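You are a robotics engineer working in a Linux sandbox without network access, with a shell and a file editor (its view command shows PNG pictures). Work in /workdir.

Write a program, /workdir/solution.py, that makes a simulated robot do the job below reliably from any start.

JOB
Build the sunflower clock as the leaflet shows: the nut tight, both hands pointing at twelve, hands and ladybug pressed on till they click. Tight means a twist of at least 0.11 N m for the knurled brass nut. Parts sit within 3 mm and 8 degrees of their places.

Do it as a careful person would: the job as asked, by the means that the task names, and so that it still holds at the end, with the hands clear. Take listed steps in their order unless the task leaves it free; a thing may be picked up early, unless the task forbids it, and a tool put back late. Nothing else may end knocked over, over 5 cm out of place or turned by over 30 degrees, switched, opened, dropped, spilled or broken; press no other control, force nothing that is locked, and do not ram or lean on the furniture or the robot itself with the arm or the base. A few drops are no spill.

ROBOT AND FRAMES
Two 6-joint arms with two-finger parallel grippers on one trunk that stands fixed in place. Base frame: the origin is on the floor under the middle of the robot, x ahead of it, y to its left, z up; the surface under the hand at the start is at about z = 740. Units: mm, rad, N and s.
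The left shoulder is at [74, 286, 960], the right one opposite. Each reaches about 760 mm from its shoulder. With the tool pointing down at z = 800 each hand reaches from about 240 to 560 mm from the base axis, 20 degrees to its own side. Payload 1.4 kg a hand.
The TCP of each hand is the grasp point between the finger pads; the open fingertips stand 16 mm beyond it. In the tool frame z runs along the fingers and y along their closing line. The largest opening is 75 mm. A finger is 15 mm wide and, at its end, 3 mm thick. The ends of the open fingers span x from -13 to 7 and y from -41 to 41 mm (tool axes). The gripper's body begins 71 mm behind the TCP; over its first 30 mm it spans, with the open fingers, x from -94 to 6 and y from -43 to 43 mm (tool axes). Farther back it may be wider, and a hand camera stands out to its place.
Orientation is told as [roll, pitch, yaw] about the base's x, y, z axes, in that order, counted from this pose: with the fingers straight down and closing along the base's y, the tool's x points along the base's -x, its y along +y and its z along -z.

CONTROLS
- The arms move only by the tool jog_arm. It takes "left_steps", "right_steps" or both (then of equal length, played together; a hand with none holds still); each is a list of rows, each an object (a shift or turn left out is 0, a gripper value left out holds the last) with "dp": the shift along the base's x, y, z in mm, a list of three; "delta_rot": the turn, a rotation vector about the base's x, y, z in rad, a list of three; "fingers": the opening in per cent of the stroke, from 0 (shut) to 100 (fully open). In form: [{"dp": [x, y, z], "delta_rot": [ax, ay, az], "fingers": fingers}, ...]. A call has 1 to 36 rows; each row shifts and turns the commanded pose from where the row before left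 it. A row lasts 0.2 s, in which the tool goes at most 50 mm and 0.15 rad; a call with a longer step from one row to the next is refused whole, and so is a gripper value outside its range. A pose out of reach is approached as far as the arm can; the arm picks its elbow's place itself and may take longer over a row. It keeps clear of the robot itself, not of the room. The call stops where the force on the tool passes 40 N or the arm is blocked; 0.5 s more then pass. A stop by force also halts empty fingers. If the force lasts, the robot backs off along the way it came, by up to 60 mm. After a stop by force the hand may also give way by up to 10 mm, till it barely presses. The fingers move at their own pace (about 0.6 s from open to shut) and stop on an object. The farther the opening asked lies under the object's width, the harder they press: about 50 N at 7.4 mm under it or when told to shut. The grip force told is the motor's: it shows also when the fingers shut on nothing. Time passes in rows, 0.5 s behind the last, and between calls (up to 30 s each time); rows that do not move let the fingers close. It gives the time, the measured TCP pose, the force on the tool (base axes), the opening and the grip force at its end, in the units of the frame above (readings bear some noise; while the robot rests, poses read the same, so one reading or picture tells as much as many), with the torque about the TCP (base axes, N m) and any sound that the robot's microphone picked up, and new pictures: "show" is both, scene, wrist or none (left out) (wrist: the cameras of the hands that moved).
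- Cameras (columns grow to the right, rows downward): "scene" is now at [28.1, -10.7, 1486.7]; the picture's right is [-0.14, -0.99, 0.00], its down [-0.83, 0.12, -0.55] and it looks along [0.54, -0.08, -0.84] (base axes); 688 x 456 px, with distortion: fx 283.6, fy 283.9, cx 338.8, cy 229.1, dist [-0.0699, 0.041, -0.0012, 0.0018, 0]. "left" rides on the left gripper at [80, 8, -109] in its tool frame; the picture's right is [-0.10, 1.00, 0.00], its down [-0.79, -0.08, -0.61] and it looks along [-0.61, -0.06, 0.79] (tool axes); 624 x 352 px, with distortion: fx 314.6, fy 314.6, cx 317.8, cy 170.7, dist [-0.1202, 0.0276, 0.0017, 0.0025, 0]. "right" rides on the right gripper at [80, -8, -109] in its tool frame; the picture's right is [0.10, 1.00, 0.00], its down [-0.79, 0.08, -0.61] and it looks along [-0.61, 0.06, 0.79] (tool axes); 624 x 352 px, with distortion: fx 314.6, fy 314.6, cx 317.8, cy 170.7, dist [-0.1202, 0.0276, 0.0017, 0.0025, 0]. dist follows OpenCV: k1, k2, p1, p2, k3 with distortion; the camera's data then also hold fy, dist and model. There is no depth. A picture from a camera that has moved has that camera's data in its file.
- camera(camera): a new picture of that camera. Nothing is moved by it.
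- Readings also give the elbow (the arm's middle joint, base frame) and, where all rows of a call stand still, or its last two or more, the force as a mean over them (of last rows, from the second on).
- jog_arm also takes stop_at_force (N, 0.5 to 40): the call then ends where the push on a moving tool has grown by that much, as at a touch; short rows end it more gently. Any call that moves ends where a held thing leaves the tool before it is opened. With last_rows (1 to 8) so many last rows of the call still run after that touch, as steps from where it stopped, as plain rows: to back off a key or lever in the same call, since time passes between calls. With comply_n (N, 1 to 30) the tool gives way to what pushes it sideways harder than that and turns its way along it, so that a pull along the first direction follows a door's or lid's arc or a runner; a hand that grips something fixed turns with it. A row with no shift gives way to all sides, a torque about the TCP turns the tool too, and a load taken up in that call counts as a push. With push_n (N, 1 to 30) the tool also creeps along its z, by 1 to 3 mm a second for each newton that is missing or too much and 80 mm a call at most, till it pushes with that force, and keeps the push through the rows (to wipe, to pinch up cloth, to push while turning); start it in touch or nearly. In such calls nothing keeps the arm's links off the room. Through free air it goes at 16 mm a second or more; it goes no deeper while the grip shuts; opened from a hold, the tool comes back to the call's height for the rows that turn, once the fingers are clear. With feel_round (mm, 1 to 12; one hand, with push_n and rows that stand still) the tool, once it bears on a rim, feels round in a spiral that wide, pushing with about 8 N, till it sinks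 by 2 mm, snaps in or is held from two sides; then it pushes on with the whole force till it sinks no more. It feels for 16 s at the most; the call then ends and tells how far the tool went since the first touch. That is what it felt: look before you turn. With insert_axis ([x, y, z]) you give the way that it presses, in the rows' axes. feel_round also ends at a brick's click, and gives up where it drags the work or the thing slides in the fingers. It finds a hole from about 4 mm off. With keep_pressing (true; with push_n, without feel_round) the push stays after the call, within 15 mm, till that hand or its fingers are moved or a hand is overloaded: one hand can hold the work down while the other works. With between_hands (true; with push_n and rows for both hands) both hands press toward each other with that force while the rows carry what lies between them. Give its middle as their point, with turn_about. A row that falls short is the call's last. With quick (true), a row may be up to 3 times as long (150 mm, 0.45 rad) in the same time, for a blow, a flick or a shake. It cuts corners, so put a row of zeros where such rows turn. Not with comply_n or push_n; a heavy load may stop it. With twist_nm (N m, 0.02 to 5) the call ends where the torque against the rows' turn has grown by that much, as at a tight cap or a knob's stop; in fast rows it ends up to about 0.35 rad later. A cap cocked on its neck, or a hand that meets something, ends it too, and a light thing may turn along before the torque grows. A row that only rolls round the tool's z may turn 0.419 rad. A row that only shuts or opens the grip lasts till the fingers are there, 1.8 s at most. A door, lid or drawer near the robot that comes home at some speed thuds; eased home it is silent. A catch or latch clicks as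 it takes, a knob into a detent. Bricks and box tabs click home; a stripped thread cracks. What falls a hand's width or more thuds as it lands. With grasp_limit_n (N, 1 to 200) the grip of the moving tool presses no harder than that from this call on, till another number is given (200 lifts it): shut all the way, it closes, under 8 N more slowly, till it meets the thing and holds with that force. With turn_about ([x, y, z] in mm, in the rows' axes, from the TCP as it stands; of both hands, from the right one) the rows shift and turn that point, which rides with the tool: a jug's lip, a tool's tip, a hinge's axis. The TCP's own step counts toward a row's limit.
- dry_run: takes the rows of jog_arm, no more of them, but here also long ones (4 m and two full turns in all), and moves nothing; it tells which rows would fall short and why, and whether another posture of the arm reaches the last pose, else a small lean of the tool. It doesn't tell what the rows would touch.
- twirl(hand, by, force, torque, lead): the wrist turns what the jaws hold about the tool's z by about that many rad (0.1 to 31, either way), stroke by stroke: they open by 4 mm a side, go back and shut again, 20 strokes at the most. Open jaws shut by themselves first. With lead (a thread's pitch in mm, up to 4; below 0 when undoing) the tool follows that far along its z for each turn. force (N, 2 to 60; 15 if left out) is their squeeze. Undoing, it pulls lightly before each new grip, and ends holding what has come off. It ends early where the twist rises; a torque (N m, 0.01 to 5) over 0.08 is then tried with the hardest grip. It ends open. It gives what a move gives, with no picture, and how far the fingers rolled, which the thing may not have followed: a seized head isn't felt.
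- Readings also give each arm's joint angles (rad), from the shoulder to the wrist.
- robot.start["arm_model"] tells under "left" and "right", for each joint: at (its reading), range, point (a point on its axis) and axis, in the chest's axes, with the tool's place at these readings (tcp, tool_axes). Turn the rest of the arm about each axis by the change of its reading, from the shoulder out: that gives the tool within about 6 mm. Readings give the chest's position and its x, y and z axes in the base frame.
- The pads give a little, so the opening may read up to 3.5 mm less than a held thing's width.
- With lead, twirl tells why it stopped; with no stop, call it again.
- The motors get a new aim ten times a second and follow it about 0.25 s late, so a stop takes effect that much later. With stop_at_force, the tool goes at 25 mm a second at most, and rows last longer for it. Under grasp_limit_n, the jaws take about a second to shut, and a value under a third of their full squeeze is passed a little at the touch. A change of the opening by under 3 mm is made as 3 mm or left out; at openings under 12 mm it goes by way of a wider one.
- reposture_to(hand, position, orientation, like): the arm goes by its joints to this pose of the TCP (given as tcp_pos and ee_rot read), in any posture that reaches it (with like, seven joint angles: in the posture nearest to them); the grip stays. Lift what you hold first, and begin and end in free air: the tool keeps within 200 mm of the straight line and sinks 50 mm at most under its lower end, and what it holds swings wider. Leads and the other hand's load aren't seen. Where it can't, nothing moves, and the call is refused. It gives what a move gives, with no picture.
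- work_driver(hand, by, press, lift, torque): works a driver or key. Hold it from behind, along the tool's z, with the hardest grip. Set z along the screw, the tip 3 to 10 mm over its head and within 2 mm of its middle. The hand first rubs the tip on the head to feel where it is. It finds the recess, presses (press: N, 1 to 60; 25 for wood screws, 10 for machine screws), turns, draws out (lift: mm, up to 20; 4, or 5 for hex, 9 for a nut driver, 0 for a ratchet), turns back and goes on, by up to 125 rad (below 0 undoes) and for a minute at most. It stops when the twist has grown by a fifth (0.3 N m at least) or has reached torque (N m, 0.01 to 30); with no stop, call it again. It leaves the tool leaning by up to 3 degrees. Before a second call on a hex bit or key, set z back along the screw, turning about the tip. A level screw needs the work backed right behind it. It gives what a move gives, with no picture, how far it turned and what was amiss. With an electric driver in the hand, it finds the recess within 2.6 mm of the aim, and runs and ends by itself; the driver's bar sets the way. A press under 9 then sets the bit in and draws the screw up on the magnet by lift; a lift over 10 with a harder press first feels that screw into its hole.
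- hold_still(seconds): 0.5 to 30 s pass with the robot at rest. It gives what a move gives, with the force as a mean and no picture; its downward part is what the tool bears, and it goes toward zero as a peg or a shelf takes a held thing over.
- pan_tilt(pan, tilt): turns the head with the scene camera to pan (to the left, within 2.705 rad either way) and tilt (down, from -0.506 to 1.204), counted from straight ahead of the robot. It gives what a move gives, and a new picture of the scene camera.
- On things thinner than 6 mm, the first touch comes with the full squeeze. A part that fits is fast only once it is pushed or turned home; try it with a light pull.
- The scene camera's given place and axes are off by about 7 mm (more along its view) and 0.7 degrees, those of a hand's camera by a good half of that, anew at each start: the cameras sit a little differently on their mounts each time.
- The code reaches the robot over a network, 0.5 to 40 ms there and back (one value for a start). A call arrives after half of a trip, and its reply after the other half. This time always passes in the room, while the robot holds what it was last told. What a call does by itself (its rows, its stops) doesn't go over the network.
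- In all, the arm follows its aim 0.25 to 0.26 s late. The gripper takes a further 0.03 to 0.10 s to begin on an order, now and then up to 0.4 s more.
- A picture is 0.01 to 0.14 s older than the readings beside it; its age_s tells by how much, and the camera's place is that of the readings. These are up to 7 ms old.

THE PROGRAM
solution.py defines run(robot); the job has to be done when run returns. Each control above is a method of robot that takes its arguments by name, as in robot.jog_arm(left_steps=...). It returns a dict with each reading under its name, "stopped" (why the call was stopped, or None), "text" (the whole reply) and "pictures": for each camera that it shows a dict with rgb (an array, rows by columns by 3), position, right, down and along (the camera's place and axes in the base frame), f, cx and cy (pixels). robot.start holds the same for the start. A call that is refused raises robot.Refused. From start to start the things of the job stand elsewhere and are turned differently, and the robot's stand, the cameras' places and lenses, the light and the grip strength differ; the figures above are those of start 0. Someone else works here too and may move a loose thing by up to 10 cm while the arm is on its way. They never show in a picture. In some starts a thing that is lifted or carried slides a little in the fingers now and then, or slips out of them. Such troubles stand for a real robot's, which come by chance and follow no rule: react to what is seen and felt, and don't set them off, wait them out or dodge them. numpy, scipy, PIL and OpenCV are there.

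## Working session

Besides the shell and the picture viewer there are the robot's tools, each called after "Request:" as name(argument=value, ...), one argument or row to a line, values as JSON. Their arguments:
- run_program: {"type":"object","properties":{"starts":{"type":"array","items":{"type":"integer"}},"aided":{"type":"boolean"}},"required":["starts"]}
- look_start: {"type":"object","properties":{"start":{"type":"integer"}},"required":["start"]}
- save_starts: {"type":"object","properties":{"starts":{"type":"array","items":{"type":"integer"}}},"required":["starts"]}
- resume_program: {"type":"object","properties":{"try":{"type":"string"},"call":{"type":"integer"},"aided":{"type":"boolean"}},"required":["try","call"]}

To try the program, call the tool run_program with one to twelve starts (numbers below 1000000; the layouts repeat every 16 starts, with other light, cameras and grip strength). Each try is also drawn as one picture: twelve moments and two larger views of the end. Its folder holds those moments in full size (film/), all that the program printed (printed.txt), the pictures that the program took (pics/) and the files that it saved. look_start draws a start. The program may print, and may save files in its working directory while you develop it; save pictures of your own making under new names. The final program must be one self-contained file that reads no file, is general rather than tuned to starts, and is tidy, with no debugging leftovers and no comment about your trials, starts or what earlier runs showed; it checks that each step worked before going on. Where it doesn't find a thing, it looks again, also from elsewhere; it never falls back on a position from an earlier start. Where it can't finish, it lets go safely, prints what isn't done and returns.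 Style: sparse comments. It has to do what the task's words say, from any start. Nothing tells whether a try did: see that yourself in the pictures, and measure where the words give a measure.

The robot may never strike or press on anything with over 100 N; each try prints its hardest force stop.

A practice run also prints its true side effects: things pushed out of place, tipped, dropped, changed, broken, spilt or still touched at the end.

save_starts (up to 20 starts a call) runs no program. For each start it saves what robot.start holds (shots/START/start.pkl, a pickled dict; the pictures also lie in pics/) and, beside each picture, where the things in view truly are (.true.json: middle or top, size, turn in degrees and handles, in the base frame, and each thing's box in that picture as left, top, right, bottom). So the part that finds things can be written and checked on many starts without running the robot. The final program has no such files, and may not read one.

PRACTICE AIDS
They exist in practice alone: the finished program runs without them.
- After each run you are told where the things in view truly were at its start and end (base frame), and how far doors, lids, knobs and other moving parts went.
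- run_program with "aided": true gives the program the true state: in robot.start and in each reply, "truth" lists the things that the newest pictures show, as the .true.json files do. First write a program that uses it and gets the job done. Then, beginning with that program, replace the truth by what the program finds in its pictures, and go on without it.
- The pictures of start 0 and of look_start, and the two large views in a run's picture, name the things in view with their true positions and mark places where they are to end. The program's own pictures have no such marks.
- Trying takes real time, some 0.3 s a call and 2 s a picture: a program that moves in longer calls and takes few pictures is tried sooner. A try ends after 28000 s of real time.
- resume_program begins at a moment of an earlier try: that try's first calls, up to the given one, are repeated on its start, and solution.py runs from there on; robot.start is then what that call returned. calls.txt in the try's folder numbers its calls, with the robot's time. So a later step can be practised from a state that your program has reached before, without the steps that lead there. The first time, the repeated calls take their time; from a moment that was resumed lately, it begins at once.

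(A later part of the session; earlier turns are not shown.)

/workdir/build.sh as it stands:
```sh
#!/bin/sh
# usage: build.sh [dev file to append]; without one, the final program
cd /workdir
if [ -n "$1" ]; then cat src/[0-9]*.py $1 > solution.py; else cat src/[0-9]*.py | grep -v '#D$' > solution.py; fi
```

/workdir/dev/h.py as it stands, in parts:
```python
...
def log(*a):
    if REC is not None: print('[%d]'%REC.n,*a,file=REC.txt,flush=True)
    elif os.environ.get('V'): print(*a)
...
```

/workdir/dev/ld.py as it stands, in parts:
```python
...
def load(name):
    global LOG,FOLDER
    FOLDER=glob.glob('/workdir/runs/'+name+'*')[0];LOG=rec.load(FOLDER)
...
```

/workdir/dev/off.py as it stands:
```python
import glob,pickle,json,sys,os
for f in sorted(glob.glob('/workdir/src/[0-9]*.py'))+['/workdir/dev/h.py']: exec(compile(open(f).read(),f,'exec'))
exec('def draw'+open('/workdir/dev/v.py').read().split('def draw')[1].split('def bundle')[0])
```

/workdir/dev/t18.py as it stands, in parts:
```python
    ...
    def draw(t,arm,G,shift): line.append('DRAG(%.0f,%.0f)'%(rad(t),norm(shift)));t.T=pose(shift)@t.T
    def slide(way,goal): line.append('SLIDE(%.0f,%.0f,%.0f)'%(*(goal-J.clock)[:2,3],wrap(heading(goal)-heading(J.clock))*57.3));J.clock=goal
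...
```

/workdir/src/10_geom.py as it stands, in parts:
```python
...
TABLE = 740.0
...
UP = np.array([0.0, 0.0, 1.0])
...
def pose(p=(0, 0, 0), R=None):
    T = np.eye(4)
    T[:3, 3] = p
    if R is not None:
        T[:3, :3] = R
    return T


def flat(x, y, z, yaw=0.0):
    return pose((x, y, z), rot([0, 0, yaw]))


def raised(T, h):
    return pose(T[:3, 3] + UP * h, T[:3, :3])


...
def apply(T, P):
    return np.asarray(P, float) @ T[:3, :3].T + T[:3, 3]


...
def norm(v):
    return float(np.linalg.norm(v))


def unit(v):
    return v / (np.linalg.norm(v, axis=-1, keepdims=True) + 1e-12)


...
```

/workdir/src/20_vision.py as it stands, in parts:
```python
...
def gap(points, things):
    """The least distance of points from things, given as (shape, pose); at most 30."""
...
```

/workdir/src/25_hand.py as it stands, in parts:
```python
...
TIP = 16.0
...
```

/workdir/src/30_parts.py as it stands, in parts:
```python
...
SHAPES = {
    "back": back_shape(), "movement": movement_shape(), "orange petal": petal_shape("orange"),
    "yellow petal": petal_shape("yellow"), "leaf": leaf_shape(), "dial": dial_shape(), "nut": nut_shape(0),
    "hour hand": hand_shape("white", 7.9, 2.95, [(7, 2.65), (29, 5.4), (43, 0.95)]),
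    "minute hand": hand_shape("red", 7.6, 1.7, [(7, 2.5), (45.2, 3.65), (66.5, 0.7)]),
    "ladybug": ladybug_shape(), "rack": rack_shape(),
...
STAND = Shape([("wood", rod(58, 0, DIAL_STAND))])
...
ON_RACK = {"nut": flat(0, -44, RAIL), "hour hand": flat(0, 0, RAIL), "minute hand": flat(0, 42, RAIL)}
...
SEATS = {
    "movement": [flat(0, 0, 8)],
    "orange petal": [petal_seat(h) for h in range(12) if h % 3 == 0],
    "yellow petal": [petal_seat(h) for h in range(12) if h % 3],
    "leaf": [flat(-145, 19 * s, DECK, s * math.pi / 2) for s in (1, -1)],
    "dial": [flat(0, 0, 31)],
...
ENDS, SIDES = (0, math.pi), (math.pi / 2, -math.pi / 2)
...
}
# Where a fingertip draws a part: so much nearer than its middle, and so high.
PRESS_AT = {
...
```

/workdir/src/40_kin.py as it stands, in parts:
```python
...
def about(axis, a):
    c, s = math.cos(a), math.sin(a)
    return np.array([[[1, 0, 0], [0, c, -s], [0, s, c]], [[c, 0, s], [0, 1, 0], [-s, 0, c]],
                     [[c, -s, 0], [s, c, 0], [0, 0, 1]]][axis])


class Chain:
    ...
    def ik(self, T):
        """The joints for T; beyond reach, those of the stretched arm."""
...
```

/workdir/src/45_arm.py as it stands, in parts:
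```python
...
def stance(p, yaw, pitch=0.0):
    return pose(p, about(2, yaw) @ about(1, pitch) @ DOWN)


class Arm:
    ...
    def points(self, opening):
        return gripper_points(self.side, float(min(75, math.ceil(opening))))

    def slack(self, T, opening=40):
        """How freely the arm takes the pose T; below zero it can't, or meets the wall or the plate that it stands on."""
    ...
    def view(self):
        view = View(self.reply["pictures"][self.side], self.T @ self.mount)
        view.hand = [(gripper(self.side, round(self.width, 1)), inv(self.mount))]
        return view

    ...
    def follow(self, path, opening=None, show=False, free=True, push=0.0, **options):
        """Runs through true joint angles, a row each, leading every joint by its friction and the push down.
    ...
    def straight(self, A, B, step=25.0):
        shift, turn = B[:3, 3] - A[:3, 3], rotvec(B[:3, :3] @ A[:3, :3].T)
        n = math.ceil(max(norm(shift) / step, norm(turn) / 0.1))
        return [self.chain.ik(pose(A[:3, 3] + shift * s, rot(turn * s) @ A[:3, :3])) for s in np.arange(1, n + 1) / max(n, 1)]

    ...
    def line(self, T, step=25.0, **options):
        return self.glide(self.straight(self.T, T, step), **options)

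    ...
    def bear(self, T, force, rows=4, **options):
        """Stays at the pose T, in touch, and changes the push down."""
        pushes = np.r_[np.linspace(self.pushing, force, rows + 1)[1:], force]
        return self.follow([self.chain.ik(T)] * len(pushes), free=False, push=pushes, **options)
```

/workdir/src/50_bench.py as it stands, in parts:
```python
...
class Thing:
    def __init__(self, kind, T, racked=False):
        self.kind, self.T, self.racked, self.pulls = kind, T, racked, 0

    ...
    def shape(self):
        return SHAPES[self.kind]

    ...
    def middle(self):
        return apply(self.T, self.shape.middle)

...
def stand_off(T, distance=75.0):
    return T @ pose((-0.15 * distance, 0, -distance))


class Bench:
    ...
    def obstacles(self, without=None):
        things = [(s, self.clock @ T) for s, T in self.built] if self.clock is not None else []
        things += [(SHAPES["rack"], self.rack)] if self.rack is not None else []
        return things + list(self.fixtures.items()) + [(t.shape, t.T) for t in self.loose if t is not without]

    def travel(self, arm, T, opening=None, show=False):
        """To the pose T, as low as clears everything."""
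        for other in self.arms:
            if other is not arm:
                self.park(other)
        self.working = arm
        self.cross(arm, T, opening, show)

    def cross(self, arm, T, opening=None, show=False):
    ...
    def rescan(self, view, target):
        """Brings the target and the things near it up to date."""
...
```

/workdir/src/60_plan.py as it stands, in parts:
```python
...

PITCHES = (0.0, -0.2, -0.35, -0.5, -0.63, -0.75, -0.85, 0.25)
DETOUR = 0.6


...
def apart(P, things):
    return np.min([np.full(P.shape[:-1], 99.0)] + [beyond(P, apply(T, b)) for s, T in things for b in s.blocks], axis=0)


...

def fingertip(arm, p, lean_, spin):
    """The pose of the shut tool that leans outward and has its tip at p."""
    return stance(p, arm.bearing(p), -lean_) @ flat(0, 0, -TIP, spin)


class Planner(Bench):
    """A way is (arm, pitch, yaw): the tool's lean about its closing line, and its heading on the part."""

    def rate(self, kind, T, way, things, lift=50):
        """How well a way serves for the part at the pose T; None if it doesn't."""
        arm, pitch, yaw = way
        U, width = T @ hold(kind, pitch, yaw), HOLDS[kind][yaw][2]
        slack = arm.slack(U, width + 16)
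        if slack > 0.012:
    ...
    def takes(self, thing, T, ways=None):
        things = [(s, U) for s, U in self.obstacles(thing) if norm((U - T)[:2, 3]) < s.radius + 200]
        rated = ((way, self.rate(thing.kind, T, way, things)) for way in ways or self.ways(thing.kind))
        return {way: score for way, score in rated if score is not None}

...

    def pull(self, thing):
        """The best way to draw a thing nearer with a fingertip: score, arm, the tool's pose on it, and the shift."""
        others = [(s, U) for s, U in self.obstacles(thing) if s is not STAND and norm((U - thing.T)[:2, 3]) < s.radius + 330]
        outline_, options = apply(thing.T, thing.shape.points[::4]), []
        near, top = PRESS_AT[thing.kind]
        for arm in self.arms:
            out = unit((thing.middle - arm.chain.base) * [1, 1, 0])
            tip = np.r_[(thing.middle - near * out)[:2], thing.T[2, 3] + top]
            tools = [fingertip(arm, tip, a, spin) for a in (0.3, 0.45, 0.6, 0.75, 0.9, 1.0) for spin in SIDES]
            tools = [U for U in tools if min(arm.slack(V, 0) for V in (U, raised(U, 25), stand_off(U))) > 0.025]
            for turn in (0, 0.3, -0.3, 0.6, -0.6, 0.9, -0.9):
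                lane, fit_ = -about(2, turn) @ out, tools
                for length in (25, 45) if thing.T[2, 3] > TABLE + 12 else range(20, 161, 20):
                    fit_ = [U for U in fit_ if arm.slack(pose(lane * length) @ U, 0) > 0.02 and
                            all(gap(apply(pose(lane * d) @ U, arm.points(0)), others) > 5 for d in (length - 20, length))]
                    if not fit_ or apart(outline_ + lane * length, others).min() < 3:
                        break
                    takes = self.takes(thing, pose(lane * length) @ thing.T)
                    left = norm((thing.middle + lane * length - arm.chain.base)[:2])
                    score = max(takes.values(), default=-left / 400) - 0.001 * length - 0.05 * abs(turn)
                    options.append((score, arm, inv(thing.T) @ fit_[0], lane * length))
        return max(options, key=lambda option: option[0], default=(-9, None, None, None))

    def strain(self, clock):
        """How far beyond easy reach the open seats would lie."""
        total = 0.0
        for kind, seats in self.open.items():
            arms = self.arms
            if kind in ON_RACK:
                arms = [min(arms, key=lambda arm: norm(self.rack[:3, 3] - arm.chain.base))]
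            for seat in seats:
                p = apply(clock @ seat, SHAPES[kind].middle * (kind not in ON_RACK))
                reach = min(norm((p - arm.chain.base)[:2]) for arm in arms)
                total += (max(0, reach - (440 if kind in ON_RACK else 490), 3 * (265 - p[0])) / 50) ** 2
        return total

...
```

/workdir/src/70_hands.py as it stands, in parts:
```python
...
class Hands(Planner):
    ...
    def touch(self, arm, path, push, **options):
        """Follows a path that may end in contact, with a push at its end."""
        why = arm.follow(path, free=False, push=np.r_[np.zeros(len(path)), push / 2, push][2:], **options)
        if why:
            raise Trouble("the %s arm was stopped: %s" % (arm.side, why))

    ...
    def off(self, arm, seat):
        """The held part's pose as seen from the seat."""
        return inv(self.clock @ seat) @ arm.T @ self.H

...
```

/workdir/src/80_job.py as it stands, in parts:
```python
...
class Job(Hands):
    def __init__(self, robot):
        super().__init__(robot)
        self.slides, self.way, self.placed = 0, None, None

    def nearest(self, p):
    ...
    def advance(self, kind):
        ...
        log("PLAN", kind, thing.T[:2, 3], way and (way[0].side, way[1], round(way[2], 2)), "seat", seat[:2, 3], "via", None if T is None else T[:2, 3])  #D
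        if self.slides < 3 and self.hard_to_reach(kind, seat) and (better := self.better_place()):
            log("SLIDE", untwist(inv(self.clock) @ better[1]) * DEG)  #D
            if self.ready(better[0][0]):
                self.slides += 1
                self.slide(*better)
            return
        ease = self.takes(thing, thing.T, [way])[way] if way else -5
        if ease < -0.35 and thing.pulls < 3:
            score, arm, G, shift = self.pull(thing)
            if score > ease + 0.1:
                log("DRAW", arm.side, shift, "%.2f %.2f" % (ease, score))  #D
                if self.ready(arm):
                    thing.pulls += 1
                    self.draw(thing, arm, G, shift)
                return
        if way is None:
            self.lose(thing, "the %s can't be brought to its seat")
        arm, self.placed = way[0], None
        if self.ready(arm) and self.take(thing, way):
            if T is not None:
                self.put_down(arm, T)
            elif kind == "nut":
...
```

```bash
cd /workdir && cat src/70_hands.py dev/h.py dev/ld.py dev/t18.py
```

```text
# ---------------------------------------------------------------- handling parts

class Hands(Planner):
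    """The part in hand is held, and H is its pose in the tool's frame."""

    def opening(self, arm, U, width, things):
        """The widest opening that keeps the fingers well clear at the pose U."""
        rooms = {w: min(4, gap(apply(U, arm.points(w)), things)) for w in np.minimum(75, width + np.array([16, 12, 8]))}
        return float(max(rooms, key=rooms.get))

    def close_in(self, arm, U):
        for _ in range(2):
            arm.line(U, step=10)
            miss = (arm.T - U)[:3, 3]
            if abs(miss[2]) < 1.5 and norm(miss) < 3:
                return
        if norm(miss) > 4.5:
            raise Trouble("the fingers don't get down to their place")

    def take(self, thing, way):
        """Grips the thing; gives False if it lies otherwise than planned."""
        arm, pitch, yaw = way
        G, width, planned = hold(thing.kind, pitch, yaw), HOLDS[thing.kind][yaw][2], thing.T
        self.travel(arm, stand_off(planned @ G), min(75, width + 16), show=True)
        self.rescan(arm.view(), thing)
        moved = untwist(inv(planned @ G) @ thing.T @ G)
        if norm(moved[:3]) > 22 or norm(moved[3:]) > 0.3 or not self.takes(thing, thing.T, [way]):
            return False
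        opening = self.opening(arm, thing.T @ G, width, self.obstacles(thing))
        arm.line(stand_off(thing.T @ G, 22), opening=opening, show=True)
        found = self.pin_down(arm.view(), thing, thing.T)
        if found.good(0.35, 10):
            thing.T = found.T
        elif found.count >= 10 * found.share:
            self.lose(thing, "the %s isn't under the fingers")
        self.close_in(arm, thing.T @ G)
        H = inv(arm.T) @ thing.T
        log("   miss", untwist(G @ H) * DEG)  #D
        H[1, 3] -= (H @ G)[1, 3]
        arm.grip(0, show=True)
        if abs(arm.width - width + 1) > 3.5:
            self.lose(thing, "the fingers missed the %s")
        self.loose.remove(thing)
        self.held, self.H, self.way, thing.racked = thing, H, way, False
        found = self.in_hand(arm, arm.view(), (6, 4, 3, 2, 2), [2, 1, 0.3, 0.015, 0.015, 0.08])
        if found.good(0.35, 12):
            self.H = inv(arm.T) @ found.T
        return True

    def in_hand(self, arm, view, reaches, sigma, shape=None):
        """Fits the held part; sigma is about the pinch, with y along the closing line."""
        x, z, _ = HOLDS[self.held.kind][self.way[2]]
        pinch = flat(x, 0, z + 3, self.way[2])
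        return self.pin_down(view, self.held, arm.T @ self.H, (0,), reaches, sigma, pinch, shape)

    def has_slipped(self, arm):
        return arm.width < HOLDS[self.held.kind][self.way[2]][2] - 6

    def let_go(self, arm, lift=40):
        """Opens, rises and looks."""
        width = HOLDS[self.held.kind][self.way[2]][2] if self.held else arm.width
        near = [(s, T) for s, T in self.obstacles() if gap(apply(arm.T, arm.points(width + 3)), [(s, T)]) > 0.5]
        self.held = None
        arm.grip(self.opening(arm, arm.T, width, near))
        arm.line(raised(arm.T, lift), show=True)

    def put_down(self, arm, T):
        thing = self.held
        self.travel(arm, raised(T, 22) @ inv(self.H), show=True)
        self.check_grip(arm, arm.view())
        path = arm.straight(arm.T, T @ inv(self.H), 8)
        self.touch(arm, path + path[-1:], 1.5)
        thing.T = levelled(arm.T @ self.H, T[2, 3])
        self.loose.append(thing)
        self.let_go(arm)
        self.rescan(arm.view(), thing)

    def touch(self, arm, path, push, **options):
        """Follows a path that may end in contact, with a push at its end."""
        why = arm.follow(path, free=False, push=np.r_[np.zeros(len(path)), push / 2, push][2:], **options)
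        if why:
            raise Trouble("the %s arm was stopped: %s" % (arm.side, why))

    def check_grip(self, arm, view):
        """Takes note if the part has slid in the fingers."""
        if self.has_slipped(arm):
            raise Trouble("the %s has slipped out" % self.held.kind)
        T, P = arm.T @ self.H, self.held.shape.points
        P, shape = P[view.within(view.project(apply(T, P)))], NUT_TOP if self.held.kind == "nut" else None
        found = self.in_hand(arm, view, (5, 3, 2, 2), [1.5, 0.7, 1, 0.015, 0.03, 0.06], shape)
        if not found.good(0.55, 15):
            wide = self.in_hand(arm, view, (16, 12, 8, 5, 3, 2, 2), [5, 0.7, 4, 0.015, 0.15, 0.15], shape)
            found = wide if wide.share > found.share + 0.15 else found
        shift = np.linalg.norm(view.project(apply(found.T, P)) - view.project(apply(T, P)), axis=1).mean()
        if found.good(0.5, 15) and shift > 1.5:
            log("   SLID %.1f px" % shift)  #D
            self.H = inv(arm.T) @ found.T

    def regard(self, arm, far=False, others=()):
        """Brings the clock and the part in hand up to date with the newest picture."""
        view = arm.view()
        mine = [(self.held.shape, arm.T @ self.H)] if self.held else others
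        clock = self.clock_in(view, [4, 4, 3, 0.015, 0.015, 0.02 + 0.03 * far], (16, 12) * far + (8, 5, 3, 2, 2), mine)
        if clock is None:
            raise Trouble("the clock isn't where it was")
        self.clock = clock
        if self.held:
            self.check_grip(arm, view)
        return view

    def off(self, arm, seat):
        """The held part's pose as seen from the seat."""
        return inv(self.clock @ seat) @ arm.T @ self.H

    def hover(self, arm, seat, h):
        arm.line(raised(self.clock @ seat, h) @ inv(self.H), show=True)
        self.regard(arm)
        log("  hover", untwist(self.off(arm, seat)) * DEG)  #D

    def approach(self, arm, seat):
        """Brings the held part over its seat; gives the height above the seat of the first ledge to aim for."""
        kind = self.held.kind
        top, first = LEDGES[kind][0] - seat[2, 3], TIGHTEST.get(kind, LEDGES[kind][0]) - seat[2, 3]
        for _ in range(3):
            self.travel(arm, raised(self.clock @ seat, top + 22) @ inv(self.H), show=True)
            self.regard(arm, far=True)
            log("  over", untwist(self.off(arm, seat)) * DEG)  #D
            if norm(self.off(arm, seat)[:2, 3]) < 12:
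                break
        if arm.slack(self.clock @ seat @ inv(self.H)) <= 0 or lean(self.H @ hold(kind, *self.way[1:])) > 0.35:
            raise Trouble("the %s can't be brought to its seat as it is held" % kind)
        self.hover(arm, seat, top + 7)
        if first < top:
            self.hover(arm, seat, first + 5)
        return first

    def sink(self, arm, seat, level, push=0.0):
        """Lowers the part straight toward a height above its seat; gives the height that it gets to."""
        path = arm.straight(arm.T, raised(arm.T, min(-0.5, level - self.off(arm, seat)[2, 3])), 5)
        self.touch(arm, path + path[-1:] * bool(push), push)
        return self.off(arm, seat)[2, 3]

    def descend(self, arm, seat, aim, ledges, floor):
        """Lowers the part gently past the ledges; gives the one that it comes to stand on and where, or None."""
        within = 0.45 if self.held.kind in SNAPS else 0.7
        if self.off(arm, seat)[2, 3] < ledges[0] + 3:
            arm.follow([arm.joints - np.eye(6)[1] * 0.008])
        turn = arm.aim_at(self.H, self.clock @ seat @ flat(*aim, ledges[0]), within)
        self.touch(arm, [arm.joints + np.eye(6)[1] * (turn + 0.004)], 0)
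        log("  aimed", untwist(self.off(arm, seat)) * DEG)  #D
        for ledge in ledges:
            height = self.sink(arm, seat, ledge - 3.5)
            stood = self.off(arm, seat)[:3, 3]
            if height > ledge - 2.5 and self.sink(arm, seat, ledge - 1, 3.0) > ledge - 3.3:
                return ledge, stood
        height = self.sink(arm, seat, floor, 2.5)
        ledge = min(ledges + [floor + (self.held.kind in SNAPS)], key=lambda z: abs(z - height))
        return (ledge if ledge in ledges else None), stood

    def insert(self, arm, seat, floor=0.0):
        """Lowers the held part into its seat; where it comes to stand on a ledge, tries again close by."""
        kind = self.held.kind
        first, ledges = self.approach(arm, seat), [z - seat[2, 3] for z in LEDGES[kind]]
        spots = np.array(list(itertools.product(np.arange(-3, 3.1, 0.25), repeat=2)))
        close = np.linalg.norm(spots[:, None] - spots, axis=2) < 0.75
        sight = unit(inv(self.clock @ seat)[:2, :3] @ (arm.T @ arm.mount)[:3, 2])
        chance = np.exp(-0.5 * (spots @ sight) ** 2 - (spots @ [-sight[1], sight[0]]) ** 2)
        for _ in range(20):
            arm.heard = ""
            ledge, stood = self.descend(arm, seat, spots[(close @ chance).argmax()], [z for z in ledges if z <= first], floor)
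            log("  landed", ledge, stood, untwist(self.off(arm, seat)) * DEG, arm.reply[arm.side + "_contact_force"], arm.heard)  #D
            if kind == "dial" and ledge in (None, ledges[-1]):
                if self.turn_in(arm, seat):
                    return
            elif ledge is None and (kind not in SNAPS or self.press_home(arm)):
                return
            elif ledge is not None:
                first = min(ledges, key=lambda z: abs(z - stood[2]))
                T = arm.T @ self.H
                ray = (T - arm.T @ arm.mount)[:3, 3]
                self.H = inv(arm.T) @ pose(ray * np.clip(0.7 * (first - stood[2]), -2.5, 2.5) / ray[2]) @ T
            chance *= np.where(np.linalg.norm(spots - stood[:2], axis=1) < 0.75, 0.25, 1)
            arm.bear(arm.T, 0, rows=1)
            self.hover(arm, seat, first + 6)
        raise Trouble("the %s doesn't go into its seat" % kind)

    def turn_in(self, arm, seat):
        """Turns the dial to and fro till its pin drops in."""
        for swing in (0, 0.05, 0.11, 0.2):
            turns = np.r_[np.arange(0, swing, 0.015), np.arange(swing, -swing, -0.015), np.arange(-swing, 0, 0.03), 0]
            path = [arm.chain.ik(self.clock @ seat @ flat(0, 0, 0, a) @ inv(self.H)) for a in turns]
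            if swing:
                arm.follow(path, free=False, push=2.0, show=True)
                self.regard(arm)
                log("  turned", untwist(self.off(arm, seat)) * DEG)  #D
            if self.off(arm, seat)[2, 3] < 2.5:
                return True
        return False

    def press_home(self, arm):
        """Presses till the part clicks."""
        T = arm.T
        for force in (12, 17, 23, 30):
            if not arm.heard:
                arm.bear(T, force)
                log("  press", force, arm.reply[arm.side + "_contact_force"], arm.heard, (arm.T - T)[:3, 3])  #D
        clicked = bool(arm.heard)
        arm.bear(raised(T, -1.0 * clicked), 0)
        return clicked

    def seated(self, view, kind, seat):
        """The part's pose on the clock if the picture shows it in its seat (the nut: on its thread), else None."""
        others = [(s, self.clock @ T) for s, T in self.built]
        shape, leeway, sigma = SHAPES[kind], 3, [1, 1, 0.7, 0.02, 0.06, 0.06]
        if kind == "nut":
            shape, leeway, sigma, seat = NUT_TOP, 7, [0.7, 0.7, 4, 0.02, 0.02, 0.01], raised(seat, 3.5)
        elif kind in SNAPS:
            sigma = [1, 1, 0.3, 0.02, 0.02, 0.1]
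        found = refine(view, [(shape, HERE)], self.clock @ seat, sigma, others, (9,) * (leeway > 3) + (6, 4, 3, 2, 2))
        E = inv(self.clock @ seat) @ found.T
        log("  seated %.2f %d" % (found.share, found.count), untwist(E) * DEG)  #D
        if found.good(0.3 if kind == "movement" else 0.4, 12) and norm(E[:2, 3]) < 2.8 and abs(E[2, 3]) < leeway:
            return seat @ E
        return None

    def tick_off(self, kind, seat, T):
        self.built.append((NUT_TOP if kind == "nut" else SHAPES[kind], seat if kind in ("movement", "dial") else T))
        self.open[kind] = [s for s in self.open[kind] if s is not seat]

    def install(self, arm, seat):
        kind = self.held.kind
        self.insert(arm, seat)
        if kind not in SNAPS:
            self.sink(arm, seat, 0, 4.0)
            arm.bear(arm.T, 0, rows=1)
        self.lost, self.placed = apply(self.clock @ seat, SHAPES[kind].middle), kind
        self.let_go(arm)
        for _ in range(2):
            T = self.seated(self.regard(arm, others=[(SHAPES[kind], self.clock @ seat)]), kind, seat)
            if T is not None:
                return self.tick_off(kind, seat, T)
            arm.line(raised(arm.T, 30), show=True)
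        raise Trouble("the %s isn't in its seat" % kind)

    def draw(self, thing, arm, G, shift):
        """Draws a thing over the table with a fingertip."""
        planned = thing.T
        self.travel(arm, stand_off(planned @ G), 6, show=True)
        self.rescan(arm.view(), thing)
        moved = thing.middle - apply(planned, thing.shape.middle)
        if norm(moved) < 20:
            U = pose(moved) @ planned @ G
            arm.line(raised(U, 10))
            self.touch(arm, arm.straight(arm.T, U, 4) + [arm.chain.ik(U)] * 2, 4.0)
            arm.follow(arm.straight(U, pose(shift) @ U, 8), free=False, push=4.0)
            log("  drawn", (arm.T - U)[:3, 3], shift, arm.reply[arm.side + "_contact_force"])  #D
            thing.T = pose((arm.T - U)[:3, 3] * [1, 1, 0]) @ thing.T
            arm.bear(arm.T, 0, rows=1)
            arm.line(raised(arm.T, 12))
            arm.line(stand_off(arm.T, 55), show=True)
            self.rescan(arm.view(), thing)

    def slide(self, way, goal):
        """Slides the clock over the table by its movement."""
        arm, pitch, yaw = way
        G, planned = SEATS["movement"][0] @ hold("movement", pitch, yaw), self.clock
        self.travel(arm, stand_off(planned @ G), 68, show=True)
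        self.regard(arm, far=True)
        if norm((self.clock - planned)[:2, 3]) > 15:
            return
        arm.line(stand_off(self.clock @ G, 22), show=True)
        self.regard(arm)
        self.close_in(arm, self.clock @ G)
        arm.grip(0)
        start, H = levelled(self.clock, self.clock[2, 3]), inv(arm.T) @ self.clock
        n = math.ceil(max(norm((goal - start)[:2, 3]) / 8, abs(wrap(heading(goal) - heading(start))) / 0.06))
        arm.follow([arm.chain.ik(T @ inv(H)) for T in between(start, levelled(goal, start[2, 3]), n)], free=False, push=1.5)
        arm.bear(arm.T, 0, rows=1)
        self.clock = levelled(arm.T @ H, start[2, 3])
        self.let_go(arm)
        self.regard(arm, far=True)

    def twist_on(self, arm):
        """The moment with which the nut resists a clockwise turn, friction included."""
        axis = arm.T[:3, 2]
        return float(np.array(arm.reply[arm.side + "_moment"]) @ axis / axis[2])

    def is_tight(self, arm, idle):
        """Whether several readings agree on a twist well over what the nut needs."""
        readings = [self.twist_on(arm) - idle]
        while len(readings) < 5 and np.mean(readings) > TIGHT:
            arm.jog([{}])
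            readings.append(self.twist_on(arm) - idle)
        log("  twist", np.array(readings) * 100, arm.heard)  #D
        return np.mean(readings) > TIGHT + 0.06

    def screw(self, arm, pitch):
        """Runs the nut down its thread stroke by stroke, and tightens it."""
        seat, G = SEATS["nut"][0], hold("nut", pitch, 0)
        low, high = self.stroke(arm, pitch, self.clock)
        idle, careful, run = [0.04], 0, 0.0

        def at(yaw, h=0.0):
            return flat(*(self.clock @ seat)[:3, 3], yaw) @ raised(G, h)

        def path(a, b, step, h=0.0):
            return [arm.chain.ik(at(yaw, h)) for yaw in np.linspace(a, b, max(1, math.ceil(abs(b - a) / step)) + 1)[1:]]

        def now():
            return (low + high) / 2 + wrap(heading(arm.T @ inv(G)) - (low + high) / 2)

        while run < 80:
            back = arm.straight(arm.T, at(now(), 10), 10) + path(now(), high, 0.14, 10) + [arm.chain.ik(at(high, 9))]
            arm.glide(back, opening=42, show=True)
            self.seated(self.regard(arm), "nut", seat)
            self.close_in(arm, at(high))
            arm.grip(0)
            if abs(arm.width - 24.7) > 3.5:
                break
            while now() - low > 0.25:
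                start = now()
                if careful:
                    arm.follow(path(start, start - 0.15, 0.04) + [arm.chain.ik(at(start - 0.15))] * 2, free=False, push=8.0)
                    log("  slow %.2f %.3f" % (run, start - now()), "lead %.3f" % (arm.chain.ik(arm.aim) - arm.q - arm.centre)[5])  #D
                    if self.is_tight(arm, np.median(idle)):
                        arm.bear(at(now()), 0, rows=2)
                        return self.let_go(arm)
                    careful = careful - 1 if self.twist_on(arm) - np.median(idle) < TIGHT else 3
                elif arm.follow(path(start, low, 0.14), free=False, push=4.0, twist_nm=0.14):
                    careful = 3
                    log("  stop %.1f %.2f" % (run + start - now(), self.twist_on(arm)), arm.reply["stopped"][:30] if arm.reply["stopped"] else "")  #D
                else:
                    careful = 3 * (self.twist_on(arm) - np.median(idle) > TIGHT)
                    idle.append(self.twist_on(arm))
                    log("  stroke %.1f %.2f" % (run + start - now(), self.twist_on(arm)), (inv(at(now())) @ arm.T)[:3, 3])  #D
                run += max(0.1, start - now())
                if run > 80:
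                    break
            arm.bear(at(now()), 0, rows=1)
            arm.grip(42)
        self.threaded, self.lost = False, apply(self.clock, seat[:3, 3])
        raise Trouble("the nut doesn't take the thread")


import sys,time,pickle,os;sys.path.insert(0,'/workdir/dev');import rec
np.set_printoptions(precision=1,suppress=True,linewidth=200)
DEG=np.array([1,1,1,57.3,57.3,57.3]);REC=None
def log(*a):
    if REC is not None: print('[%d]'%REC.n,*a,file=REC.txt,flush=True)
    elif os.environ.get('V'): print(*a)
def truth(reply):
    out=[]
    for t in reply.get('truth',[]):
        n=t['name'];c=t['centre'];y=math.radians(t['yaw'])
        k=[k for k in ('back','movement','orange petal','yellow petal','leaf','dial') if k in n][0]
        if k=='back': T=flat(c[0],c[1],740,y+math.pi/2)@flat(48.5,0,0)
        elif k in('movement','dial'): T=flat(c[0],c[1],740+24*(k=='dial'),y+math.pi/2)
        else: T=flat(c[0],c[1],740,y)@flat(-24 if k=='leaf' else -21.5,0,0)
        out.append((k,T))
    return out
NAMED={**SHAPES,'nuttop':NUT_TOP,'stand':STAND,'leaflet':LEAFLET}
class Pk(pickle.Pickler):
    def persistent_id(s,o):
        if isinstance(o,Shape): return ('shape',[k for k,v in NAMED.items() if v is o][0])
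        if isinstance(o,rec.Rec): return ('robot',)
        if isinstance(o,type) and o.__name__ in('Job','Hands','Planner','Arm','Chain','Thing'): return ('class',o.__name__)
        if isinstance(o,dict) and 'pictures' in o: return ('reply',)
class Un(pickle.Unpickler):
    def persistent_load(s,p): return NAMED[p[1]] if p[0]=='shape' else REC if p[0]=='robot' else globals()[p[1]] if p[0]=='class' else None
class Halt(Exception): pass
LIMIT=int(open('/workdir/dev/limit.txt').read()) if os.path.exists('/workdir/dev/limit.txt') else 99999
def snapshot(job):
    if REC is None: return
    if REC.n>LIMIT: raise Halt()
    import io;b=io.BytesIO();Pk(b).dump(job);REC.note('job',b.getvalue())
def restore(folder,n):
    import io;return Un(io.BytesIO([o for k,t,name,kw,o in rec.load(folder) if name=='note' and k==n][-1])).load()
if 'run' in globals():
  _run=run
  def run(robot):
    global REC
    REC=rec.Rec(robot);REC.txt=open('log.txt','w');t0=time.time()
    try:
        if os.path.exists('/workdir/dev/resume.txt') and robot.start['t']>0:
            folder,n=open('/workdir/dev/resume.txt').read().split();job=restore(folder,int(n));REC.n=int(n)
            for a in job.arms:
                a.reply=robot.start
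                if not hasattr(a,'aim'): a.aim,a.centre,a.doubt=a.chain.fk(a.q+a.lead),np.zeros(6),1.0
            try: job.work()
            except Trouble as e: print('Not done',e)
            job.stand_down()
        else: _run(REC)
    except Halt: print('halted')
    finally: print('real %.0f s, %d calls'%(time.time()-t0,REC.n))
exec(open('/workdir/dev/off.py').read())
def load(name):
    global LOG,FOLDER
    FOLDER=glob.glob('/workdir/runs/'+name+'*')[0];LOG=rec.load(FOLDER)
def state(n):
    "job as at the last snapshot at or before call n, arms at call n"
    import io
    k,o=[(k,o) for k,t,name,kw,o in LOG if name=='note' and kw=='job' and k<=n][-1]
    J=Un(io.BytesIO(o)).load()
    for m,t,name,kw,o in LOG:
        if name!='note' and k<=m<=n:
            r=rec.unpack(o) if m==n else o
            for a in J.arms:
                if not hasattr(a,'heard'): a.heard=''
                a.take(r)
    return J
def arm_of(J): return [a for a in J.arms if a.side in a.reply['pictures']][0]
exec(open('/workdir/dev/off.py').read())
for k in map(int,sys.argv[1:]):
    st=pickle.load(open('shots/%d/start.pkl'%k,'rb'))
    class R: start=st
    J=Job(R);th=truth({'truth':(lambda j:j if isinstance(j,list) else j['things'])(json.load(open('shots/%d/pics/000_scene.true.json'%k)))})
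    J.clock=[T for n,T in th if n=='back'][0];J.loose=[Thing(n,T) for n,T in th if n!='back'];v=View(st['pictures']['scene'])
    J.loose+=[Thing('ladybug',T) for T in spot(v,[(SHAPES['ladybug'],HERE)],TABLE,BENCH,least=.7)]
    J.loose+=[Thing(n,HERE,True) for n in ON_RACK];J.set_rack((spot(v,[(SHAPES['rack'],HERE)]+[(SHAPES[n],U) for n,U in ON_RACK.items()],TABLE,(190,600,-740,-300))+[flat(340,-560,740)])[0])
    J.ground=np.vstack([apply(T,s.corners)[:,:2] for s,T in J.obstacles()]);line=['%d r=%.0f h=%.0f:'%(k,norm((J.clock[:3,3]-J.arms[0].chain.base)[:2]),heading(J.clock)*57.3)];t0=time.time()
    J.fixtures={STAND:levelled(t.T,740) for t in J.loose if t.kind=='dial'}
    for a in J.arms: a.calibrated=True
    rad=lambda t:min(norm((t.middle-a.chain.base)[:2]) for a in J.arms)
    def use(way,up):
        J.working=way[0]
        for a in J.arms: a.parked=a is not way[0]
        line.append((way[0].side[0].upper() if up else way[0].side[0])+('%.0f'%(-10*way[1]) if way[1] else ''))
    def take(t,way): J.held=t;J.way=way;J.loose.remove(t);t.racked=False;return True
    def put_down(arm,T): use(J.way,0);J.held.T=T;J.loose.append(J.held)
    def install(arm,seat,*a):
        use(J.way,1);kind=J.held.kind
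        if kind!='nut': J.built.append((J.held.shape,seat));J.open[kind]=[s for s in J.open[kind] if s is not seat]
    def draw(t,arm,G,shift): line.append('DRAG(%.0f,%.0f)'%(rad(t),norm(shift)));t.T=pose(shift)@t.T
    def slide(way,goal): line.append('SLIDE(%.0f,%.0f,%.0f)'%(*(goal-J.clock)[:2,3],wrap(heading(goal)-heading(J.clock))*57.3));J.clock=goal
    J.take,J.put_down,J.install,J.insert,J.draw,J.slide=take,put_down,install,install,draw,slide;J.let_go=J.travel=J.regard=lambda *a,**k:0
    J.screw=lambda arm,p:line.append('screw(%s %.2f %.1f)'%(arm.side[0],p,np.ptp(J.stroke(arm,p,J.clock))))
    for kind in SEATS:
        line.append('|')
        for it in range(40):
            if not J.open[kind]: break
            try: J.advance(kind)
            except Trouble as e: line.append('-' if 'to be seen' in str(e) else 'FAIL');J.open[kind]=[];break
    print(' '.join(line),'%.0fs'%(time.time()-t0),flush=True)
```

```bash
cd /workdir && cat dev/off.py && cat > dev/t27.py <<'E'
exec(open('/workdir/dev/off.py').read())
st=pickle.load(open('shots/0/start.pkl','rb'))
class R: start=st
J=Job(R);arm=J.arms[0];print(arm.chain.low,arm.chain.high,arm.chain.base,np.abs(arm.chain.links))
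for kind in ('yellow petal','movement','dial','ladybug'):
  for mis in (0,0.4,0.78):
    out=[]
    for pitch in PITCHES[:-1]+(-0.95,):
        best=0
        for r in range(400,780,5):
            z=TABLE+24*(kind=='dial')
            T=flat(*(arm.chain.base+[r,0,0])[:2],z,mis)@pose(-SHAPES[kind].middle*[1,1,0])
            if J.rate(kind,T,(arm,pitch,0),[]) is not None: best=r
        out.append(best)
    print(kind,mis,out)
for a in (0.3,0.45,0.6,0.75,0.9,1.0,1.1,1.2,1.3):
    for spin in SIDES:
        best=0
        for r in range(400,800,5):
            U=fingertip(arm,np.r_[(arm.chain.base+[r,0,0])[:2],TABLE+5],a,spin)
            if min(arm.slack(V,0) for V in (U,raised(U,25)))>0.012: best=r;low=apply(U,arm.points(0))[:,2].min()-TABLE
        print(a,round(spin,1),best,round(low,1))
E
python dev/t27.py
```

```text
import glob,pickle,json,sys,os
for f in sorted(glob.glob('/workdir/src/[0-9]*.py'))+['/workdir/dev/h.py']: exec(compile(open(f).read(),f,'exec'))
exec('def draw'+open('/workdir/dev/v.py').read().split('def draw')[1].split('def bundle')[0])
[-2.6 -1.5  0.  -1.5  0.  -2.1] [3.  2.1 3.1 1.5 3.1 2.1] [  60.2 -300.1    0. ] [264.  252.3  74.1]
yellow petal 0 [460, 520, 560, 600, 635, 665, 685, 0]
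yellow petal 0.4 [460, 520, 560, 595, 625, 650, 675, 0]
yellow petal 0.78 [475, 520, 550, 575, 600, 620, 640, 0]
movement 0 [460, 520, 565, 605, 635, 665, 690, 0]
movement 0.4 [465, 520, 560, 595, 625, 655, 675, 0]
movement 0.78 [475, 520, 550, 580, 600, 620, 640, 0]
dial 0 [455, 515, 560, 600, 635, 665, 685, 710]
dial 0.4 [460, 515, 555, 590, 625, 650, 675, 695]
dial 0.78 [470, 515, 545, 575, 595, 620, 635, 655]
ladybug 0 [460, 525, 565, 605, 635, 665, 690, 0]
ladybug 0.4 [465, 525, 560, 600, 630, 655, 675, 0]
ladybug 0.78 [475, 520, 550, 580, 605, 625, 640, 0]
0.3 1.6 600 4.2
0.3 -1.6 600 4.2
0.45 1.6 640 3.8
0.45 -1.6 640 3.8
0.6 1.6 670 3.4
0.6 -1.6 670 3.4
0.75 1.6 700 3.1
0.75 -1.6 700 3.1
0.9 1.6 725 2.8
0.9 -1.6 725 2.8
1.0 1.6 740 2.7
1.0 -1.6 740 2.7
1.1 1.6 745 2.5
1.1 -1.6 745 2.5
1.2 1.6 750 0.5
1.2 -1.6 750 0.5
1.3 1.6 755 -8.7
1.3 -1.6 755 -8.7
```

```bash
cd /workdir && sed -i 's/if ease < -0.35 and thing.pulls < 3:/if ease < -4 and thing.pulls < 3:/' src/80_job.py && ./build.sh dev/h.py && (python dev/t18.py 0 1 2 3 4 5 6 7 > /tmp/a.txt & python dev/t18.py 8 9 10 11 12 13 14 15 > /tmp/b.txt; wait; cat /tmp/a.txt /tmp/b.txt)
```

```text
0 r=412 h=0: | R | R R2 l l R R | R R2 R2 R2 R4 L4 l2 R2 l6 R2 | R - | R-2 | R screw(r 0.00 4.2) | R | R | - 6s
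1 r=383 h=0: | R2 | R R2 R2 r6 R | R R R2 R-2 r6 R L4 L4 l R | R - | R-2 | R screw(r 0.00 4.2) | R | R | r2 R 6s
2 r=447 h=0: | R | R2 L2 L2 l5 R | R R R4 L2 L L4 l R2 r6 R | R - | R4 | R screw(r 0.00 4.2) | R | R | - 4s
3 r=404 h=1: | R | R R2 R4 l4 R | R2 R2 R-2 L4 L-2 l R l6 R2 l6 R2 | R - | R-2 | R screw(r 0.00 4.2) | R | R | r R 6s
4 r=445 h=2: | R | R L L l-2 R | L L L L L4 FAIL | R R | R | R screw(r 0.00 4.2) | R | R | R4 4s
5 r=478 h=1: | R | R L L R5 | L L L L L-2 L5 l6 R FAIL | R - | R | R2 screw(r -0.20 4.0) | R | R | r6 L 5s
6 r=480 h=-9: | r4 R2 | R4 L L2 l8 R | R4 L2 L2 L-2 SLIDE(-60,-20,-52) r6 R r8 R L8 l8 R5 | R - | R5 | R screw(r 0.00 4.2) | R | R | - 6s
7 r=464 h=-17: | R | R2 L-2 l R6 R4 | L2 L4 l-2 R2 l8 R l4 R r8 R l8 R4 FAIL | R - | R4 | R screw(r 0.00 4.2) | R | R | - 5s
8 r=523 h=0: | R | l R L4 l6 R SLIDE(-60,-80,-52) DRAG(693,140) R-2 | L4 L4 l R l L8 R2 l5 R2 l6 R DRAG(632,40) r5 R4 | R - | R6 | R screw(r 0.00 4.2) | R | R | r5 R 8s
9 r=512 h=163: | R2 | SLIDE(-100,-60,-23) R L2 l2 R l R2 | L2 L-2 L2 l4 R2 l5 R l8 R DRAG(654,160) L4 - | R R2 | r8 R | R screw(r 0.00 4.2) | R | R | R5 8s
10 r=492 h=0: | r8 R | R L4 L4 SLIDE(-60,-60,23) r8 R2 | R-2 L2 L4 L4 l R l R l2 R l6 R2 | R - | r6 R | R screw(r 0.00 4.2) | R | R | r5 R 7s
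11 r=538 h=0: | R-2 | R SLIDE(-100,-80,-52) R5 l2 R l6 R | R2 R-2 L4 L4 l R l4 R l5 R2 l8 R2 | R4 - | R5 | R screw(r 0.00 4.2) | R | R | DRAG(652,140) R2 7s
12 r=536 h=85: | R4 | R L2 L2 SLIDE(-100,-80,0) l5 R2 | R R2 L L L L4 l8 R FAIL | R - | R-2 | R screw(r 0.00 4.2) | R | R | - 5s
13 r=458 h=-1: | R | l2 R l4 R L5 l R4 | R2 L4 L4 l R r6 R l2 R4 L5 l6 R4 | R - | R4 | R screw(r 0.00 4.2) | R | R2 | R 6s
14 r=474 h=0: | R | R R R4 l6 R4 | R R L4 L4 l5 R r6 R4 l l R4 R4 | R - | R5 | R screw(r -0.20 4.0) | R2 | R2 | - 5s
15 r=516 h=1: | R5 | R l2 R l6 R-2 SLIDE(-80,0,-52) DRAG(681,140) l4 R-2 | R R5 L4 L4 l R r8 R2 l R l R2 | R - | DRAG(706,45) R8 | R screw(r 0.00 4.2) | R | R | R 5s
```

```bash
cd /workdir && python - <<'E'
import re
def sub(f,a,b):
    s=open(f).read();assert s.count(a)==1,(f,a,s.count(a));open(f,'w').write(s.replace(a,b))
s=open('src/30_parts.py').read()
s=s[:s.index('# Where a fingertip draws')]+'''# How a fingertip draws a part: how high it hooks behind it, or else how high it rubs, from and to where beyond its middle.
PURCHASES = {
    "movement": (None, 22, -9, -26), "dial": (10.5, 5, -30, -55), "ladybug": (5, 16.4, 4, -4),
    **dict.fromkeys(("orange petal", "yellow petal", "leaf"), (8.5, 14, 10, -10)), **dict.fromkeys(ON_RACK, (5, 8.5, 4, -4)),
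}
'''
open('src/30_parts.py','w').write(s)
s=open('src/60_plan.py').read()
a=s.index('def fingertip');b=s.index('class Planner')
s=s[:a]+s[b:]
a=s.index('    def pull(');b=s.index('    def strain(')
s=s[:a]+'''    def purchase(self, thing, arm, lane):
        """A pose of the shut tool that draws the thing along the lane, its push and its longest stroke; or None."""
        hook, top, start, end = PURCHASES[thing.kind]
        foot, others = np.r_[thing.middle[:2], thing.T[2, 3]], self.obstacles(thing)
        options = [(a, start, top, 4.0, start - end) for a in LEANS]
        if hook:
            P = apply(thing.T, thing.shape.points) - foot
            P = P[(np.abs(np.cross(P, lane)[:, 2]) < 12) & (P[:, 2] > hook - 3)]
            options[:0] = [(a, ((P[:, 2] - hook + 2.3) * math.tan(a + 0.17) - P @ lane).max() + 4.5, hook, 0.0, 64) for a in LEANS]
        for (a, behind, z, push, longest), spin in itertools.product(options, SIDES):
            U = stance(foot - lane * behind + UP * z, math.atan2(-lane[1], -lane[0]), -a) @ flat(0, 0, -TIP, spin)
            if min(arm.slack(V, 0) for V in (U, raised(U, 25), stand_off(U))) > 0.015 and gap(apply(U, arm.points(0)), others) > 3:
                return U, push, longest
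        return None

    def pull(self, thing):
        """The best way to draw a thing nearer with a fingertip: score, arm and shift."""
        others = [(s, U) for s, U in self.obstacles(thing) if s is not STAND and norm((U - thing.T)[:2, 3]) < s.radius + 330]
        outline_, options = apply(thing.T, thing.shape.points[::4]), []
        stand = self.fixtures.get(STAND) if thing.kind == "dial" and thing.T[2, 3] > TABLE + 12 else None
        for arm, turn in itertools.product(self.arms, (0, 0.3, -0.3, 0.6, -0.6)):
            lane = about(2, turn) @ unit((arm.chain.base - thing.middle) * [1, 1, 0])
            U, push, longest = self.purchase(thing, arm, lane) or (None, 0, 0)
            for length in range(min(16, longest or 1), longest + 1, 16):
                shift = lane * length
                if (arm.slack(pose(shift) @ U, 0) < 0.015 or gap(apply(pose(shift) @ U, arm.points(0)), others) < 3
                        or apart(outline_ + shift, others).min() < 2
                        or stand is not None and norm((thing.middle + shift - stand[:3, 3])[:2]) > 45):
                    break
                left = norm((thing.middle + shift - arm.chain.base)[:2])
                score = max(self.takes(thing, pose(shift) @ thing.T).values(), default=-left / 400)
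                options.append((score - 0.05 * abs(turn) - 0.02 * push, arm, shift))
        return max(options, key=lambda option: option[0], default=(-9, None, None))

'''+s[b:]
s=s.replace('''PITCHES = (0.0, -0.2, -0.35, -0.5, -0.63, -0.75, -0.85, 0.25)
''','''PITCHES = (0.0, -0.2, -0.35, -0.5, -0.63, -0.75, -0.85, 0.25)
LEANS = (0.45, 0.6, 0.75, 0.9, 1.0)
''')
open('src/60_plan.py','w').write(s)
s=open('src/70_hands.py').read()
a=s.index('    def draw(');b=s.index('    def slide(')
s=s[:a]+'''    def draw(self, thing, arm, shift):
        """Draws a thing over the table with a fingertip."""
        lane, planned = unit(shift), thing.middle
        self.travel(arm, stand_off(self.purchase(thing, arm, lane)[0]), 6, show=True)
        self.rescan(arm.view(), thing)
        U, push, longest = self.purchase(thing, arm, lane) or (None, 0, 0)
        if longest and norm(thing.middle - planned) < 20:
            shift = lane * min(longest, norm(shift))
            arm.line(raised(U, 14))
            if push:
                self.touch(arm, arm.straight(arm.T, U, 4) + [arm.chain.ik(U)] * 2, push)
            else:
                arm.line(U, step=5)
            log("  purchase", push, (arm.T - U)[:3, 3])  #D
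            arm.follow(arm.straight(U, pose(shift) @ U, 8), free=False, push=push)
            log("  drawn", (arm.T - U)[:3, 3], shift, arm.reply[arm.side + "_contact_force"])  #D
            thing.T = pose((arm.T - U)[:3, 3] * [0.8, 0.8, 0]) @ thing.T
            arm.bear(arm.T, 0, rows=1)
            arm.line(raised(arm.T, 16))
            arm.line(stand_off(arm.T, 55), show=True)
            self.rescan(arm.view(), thing)
            log("  moved", thing.middle - planned)  #D

'''+s[b:]
open('src/70_hands.py','w').write(s)
sub('src/80_job.py','''        if ease < -4 and thing.pulls < 3:
            score, arm, G, shift = self.pull(thing)
            if score > ease + 0.1:''','''        if ease < -0.58 and (way is None or self.draws[kind] < 2 + len(SEATS[kind])):
            score, arm, shift = self.pull(thing)
            if score > ease + 0.15:''')
sub('src/80_job.py','''                    thing.pulls += 1
                    self.draw(thing, arm, G, shift)''','''                    self.draws[kind] += 1
                    self.draw(thing, arm, shift)''')
sub('src/80_job.py','''        self.slides, self.way, self.placed = 0, None, None
''','''        self.slides, self.draws, self.way, self.placed = 0, dict.fromkeys(SEATS, 0), None, None
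''')
sub('src/50_bench.py','''self.kind, self.T, self.racked, self.pulls = kind, T, racked, 0''','''self.kind, self.T, self.racked = kind, T, racked''')
sub('dev/t18.py','def draw(t,arm,G,shift)','def draw(t,arm,shift)')
sub('dev/t18.py','''    J.fixtures={STAND''','''    J.arms[1].wall=max(520,J.ground[:,1].max()+125)
    J.fixtures={STAND''')
E
./build.sh dev/h.py && (python dev/t18.py 0 1 2 3 4 5 6 7 > /tmp/a.txt & python dev/t18.py 8 9 10 11 12 13 14 15 > /tmp/b.txt; wait; cat /tmp/a.txt /tmp/b.txt)
```

```text
0 r=412 h=0: | R | R R2 l l R R | R R2 R2 R2 R4 L4 l2 R2 l6 R2 | R - | R-2 | R screw(r 0.00 4.2) | R | R | - 6s
1 r=383 h=0: | R2 | R R2 R2 r6 R | R R R2 R-2 r6 R L4 L4 l R | R - | R-2 | R screw(r 0.00 4.2) | R | R | r2 R 6s
2 r=447 h=0: | R | R2 L2 L2 l5 R | R R R4 L2 L L4 l R2 r6 R | R - | R4 | R screw(r 0.00 4.2) | R | R | - 3s
3 r=404 h=1: | R | R R2 R4 l4 R | R2 R2 R-2 L4 L-2 l R l6 R2 l6 R2 | R - | R-2 | R screw(r 0.00 4.2) | R | R | r R 6s
4 r=445 h=2: | R | R R4 L L | L L L L L L-2 L5 - | R R | R | R screw(r 0.00 4.2) | R | R | R4 4s
5 r=478 h=1: | R | R L L R5 | L L L L L-2 L-2 l2 R L6 | R - | R | R2 screw(r -0.20 4.0) | R | R | r6 L 5s
6 r=480 h=-9: | r4 R2 | R4 L L2 l8 R | R4 L2 L2 L-2 SLIDE(-60,-20,-52) r6 R r8 R L8 l8 R5 | R - | R5 | R screw(r 0.00 4.2) | R | R | - 7s
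7 r=464 h=-17: | R | R2 L-2 l R6 R4 | L2 L4 l R2 l-2 R2 l4 R l8 R DRAG(621,16) R6 l8 R4 | R - | R4 | R screw(r 0.00 4.2) | R | R | - 7s
8 r=523 h=0: | R | l R L4 l6 R SLIDE(-60,-80,-52) DRAG(693,48) r8 R | L4 L4 l l2 R R l R l R2 l5 R2 DRAG(632,48) r5 R4 | R - | R6 | R screw(r 0.00 4.2) | R | R | r5 R 11s
9 r=512 h=163: | R2 | SLIDE(-100,-60,-23) R L2 l2 R l R2 | L2 L-2 L l4 R2 l5 R DRAG(688,64) l6 R DRAG(654,64) l6 R - | R R2 | r8 R | R screw(r 0.00 4.2) | R | R | R5 8s
10 r=492 h=0: | r8 R | R L4 L4 SLIDE(-60,-60,23) r8 R2 | R-2 L2 L4 L4 l R l R l2 R l6 R2 | R - | r6 R | R screw(r 0.00 4.2) | R | R | r5 R 7s
11 r=538 h=0: | R-2 | R SLIDE(-100,-80,-52) R5 l2 R l6 R | R2 R-2 L4 L4 l R l4 R l5 R2 DRAG(688,64) l6 R2 | R4 - | R5 | R screw(r 0.00 4.2) | R | R | DRAG(652,64) R5 6s
12 r=536 h=85: | R4 | R L L2 SLIDE(-100,-80,0) l5 R2 | R R2 L L L L-2 l R L4 | R - | R-2 | R screw(r 0.00 4.2) | R | R | - 6s
13 r=458 h=-1: | R | l R l4 R L5 l R4 | R2 L4 L4 l R r6 R l2 R4 L5 l6 R4 | R - | R4 | R screw(r 0.00 4.2) | R | R2 | R 8s
14 r=474 h=0: | R | R R R4 l6 R4 | R R L4 L4 l5 R r6 R4 l l R4 R4 | R - | R5 | R screw(r -0.20 4.0) | R2 | R2 | - 5s
15 r=516 h=1: | R5 | R l2 R l6 R-2 SLIDE(-80,0,-52) DRAG(681,64) l6 R | R R5 L4 L4 l R r8 R2 l R l R2 | R - | DRAG(706,32) R8 | R screw(r 0.00 4.2) | R | R | R 8s
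```

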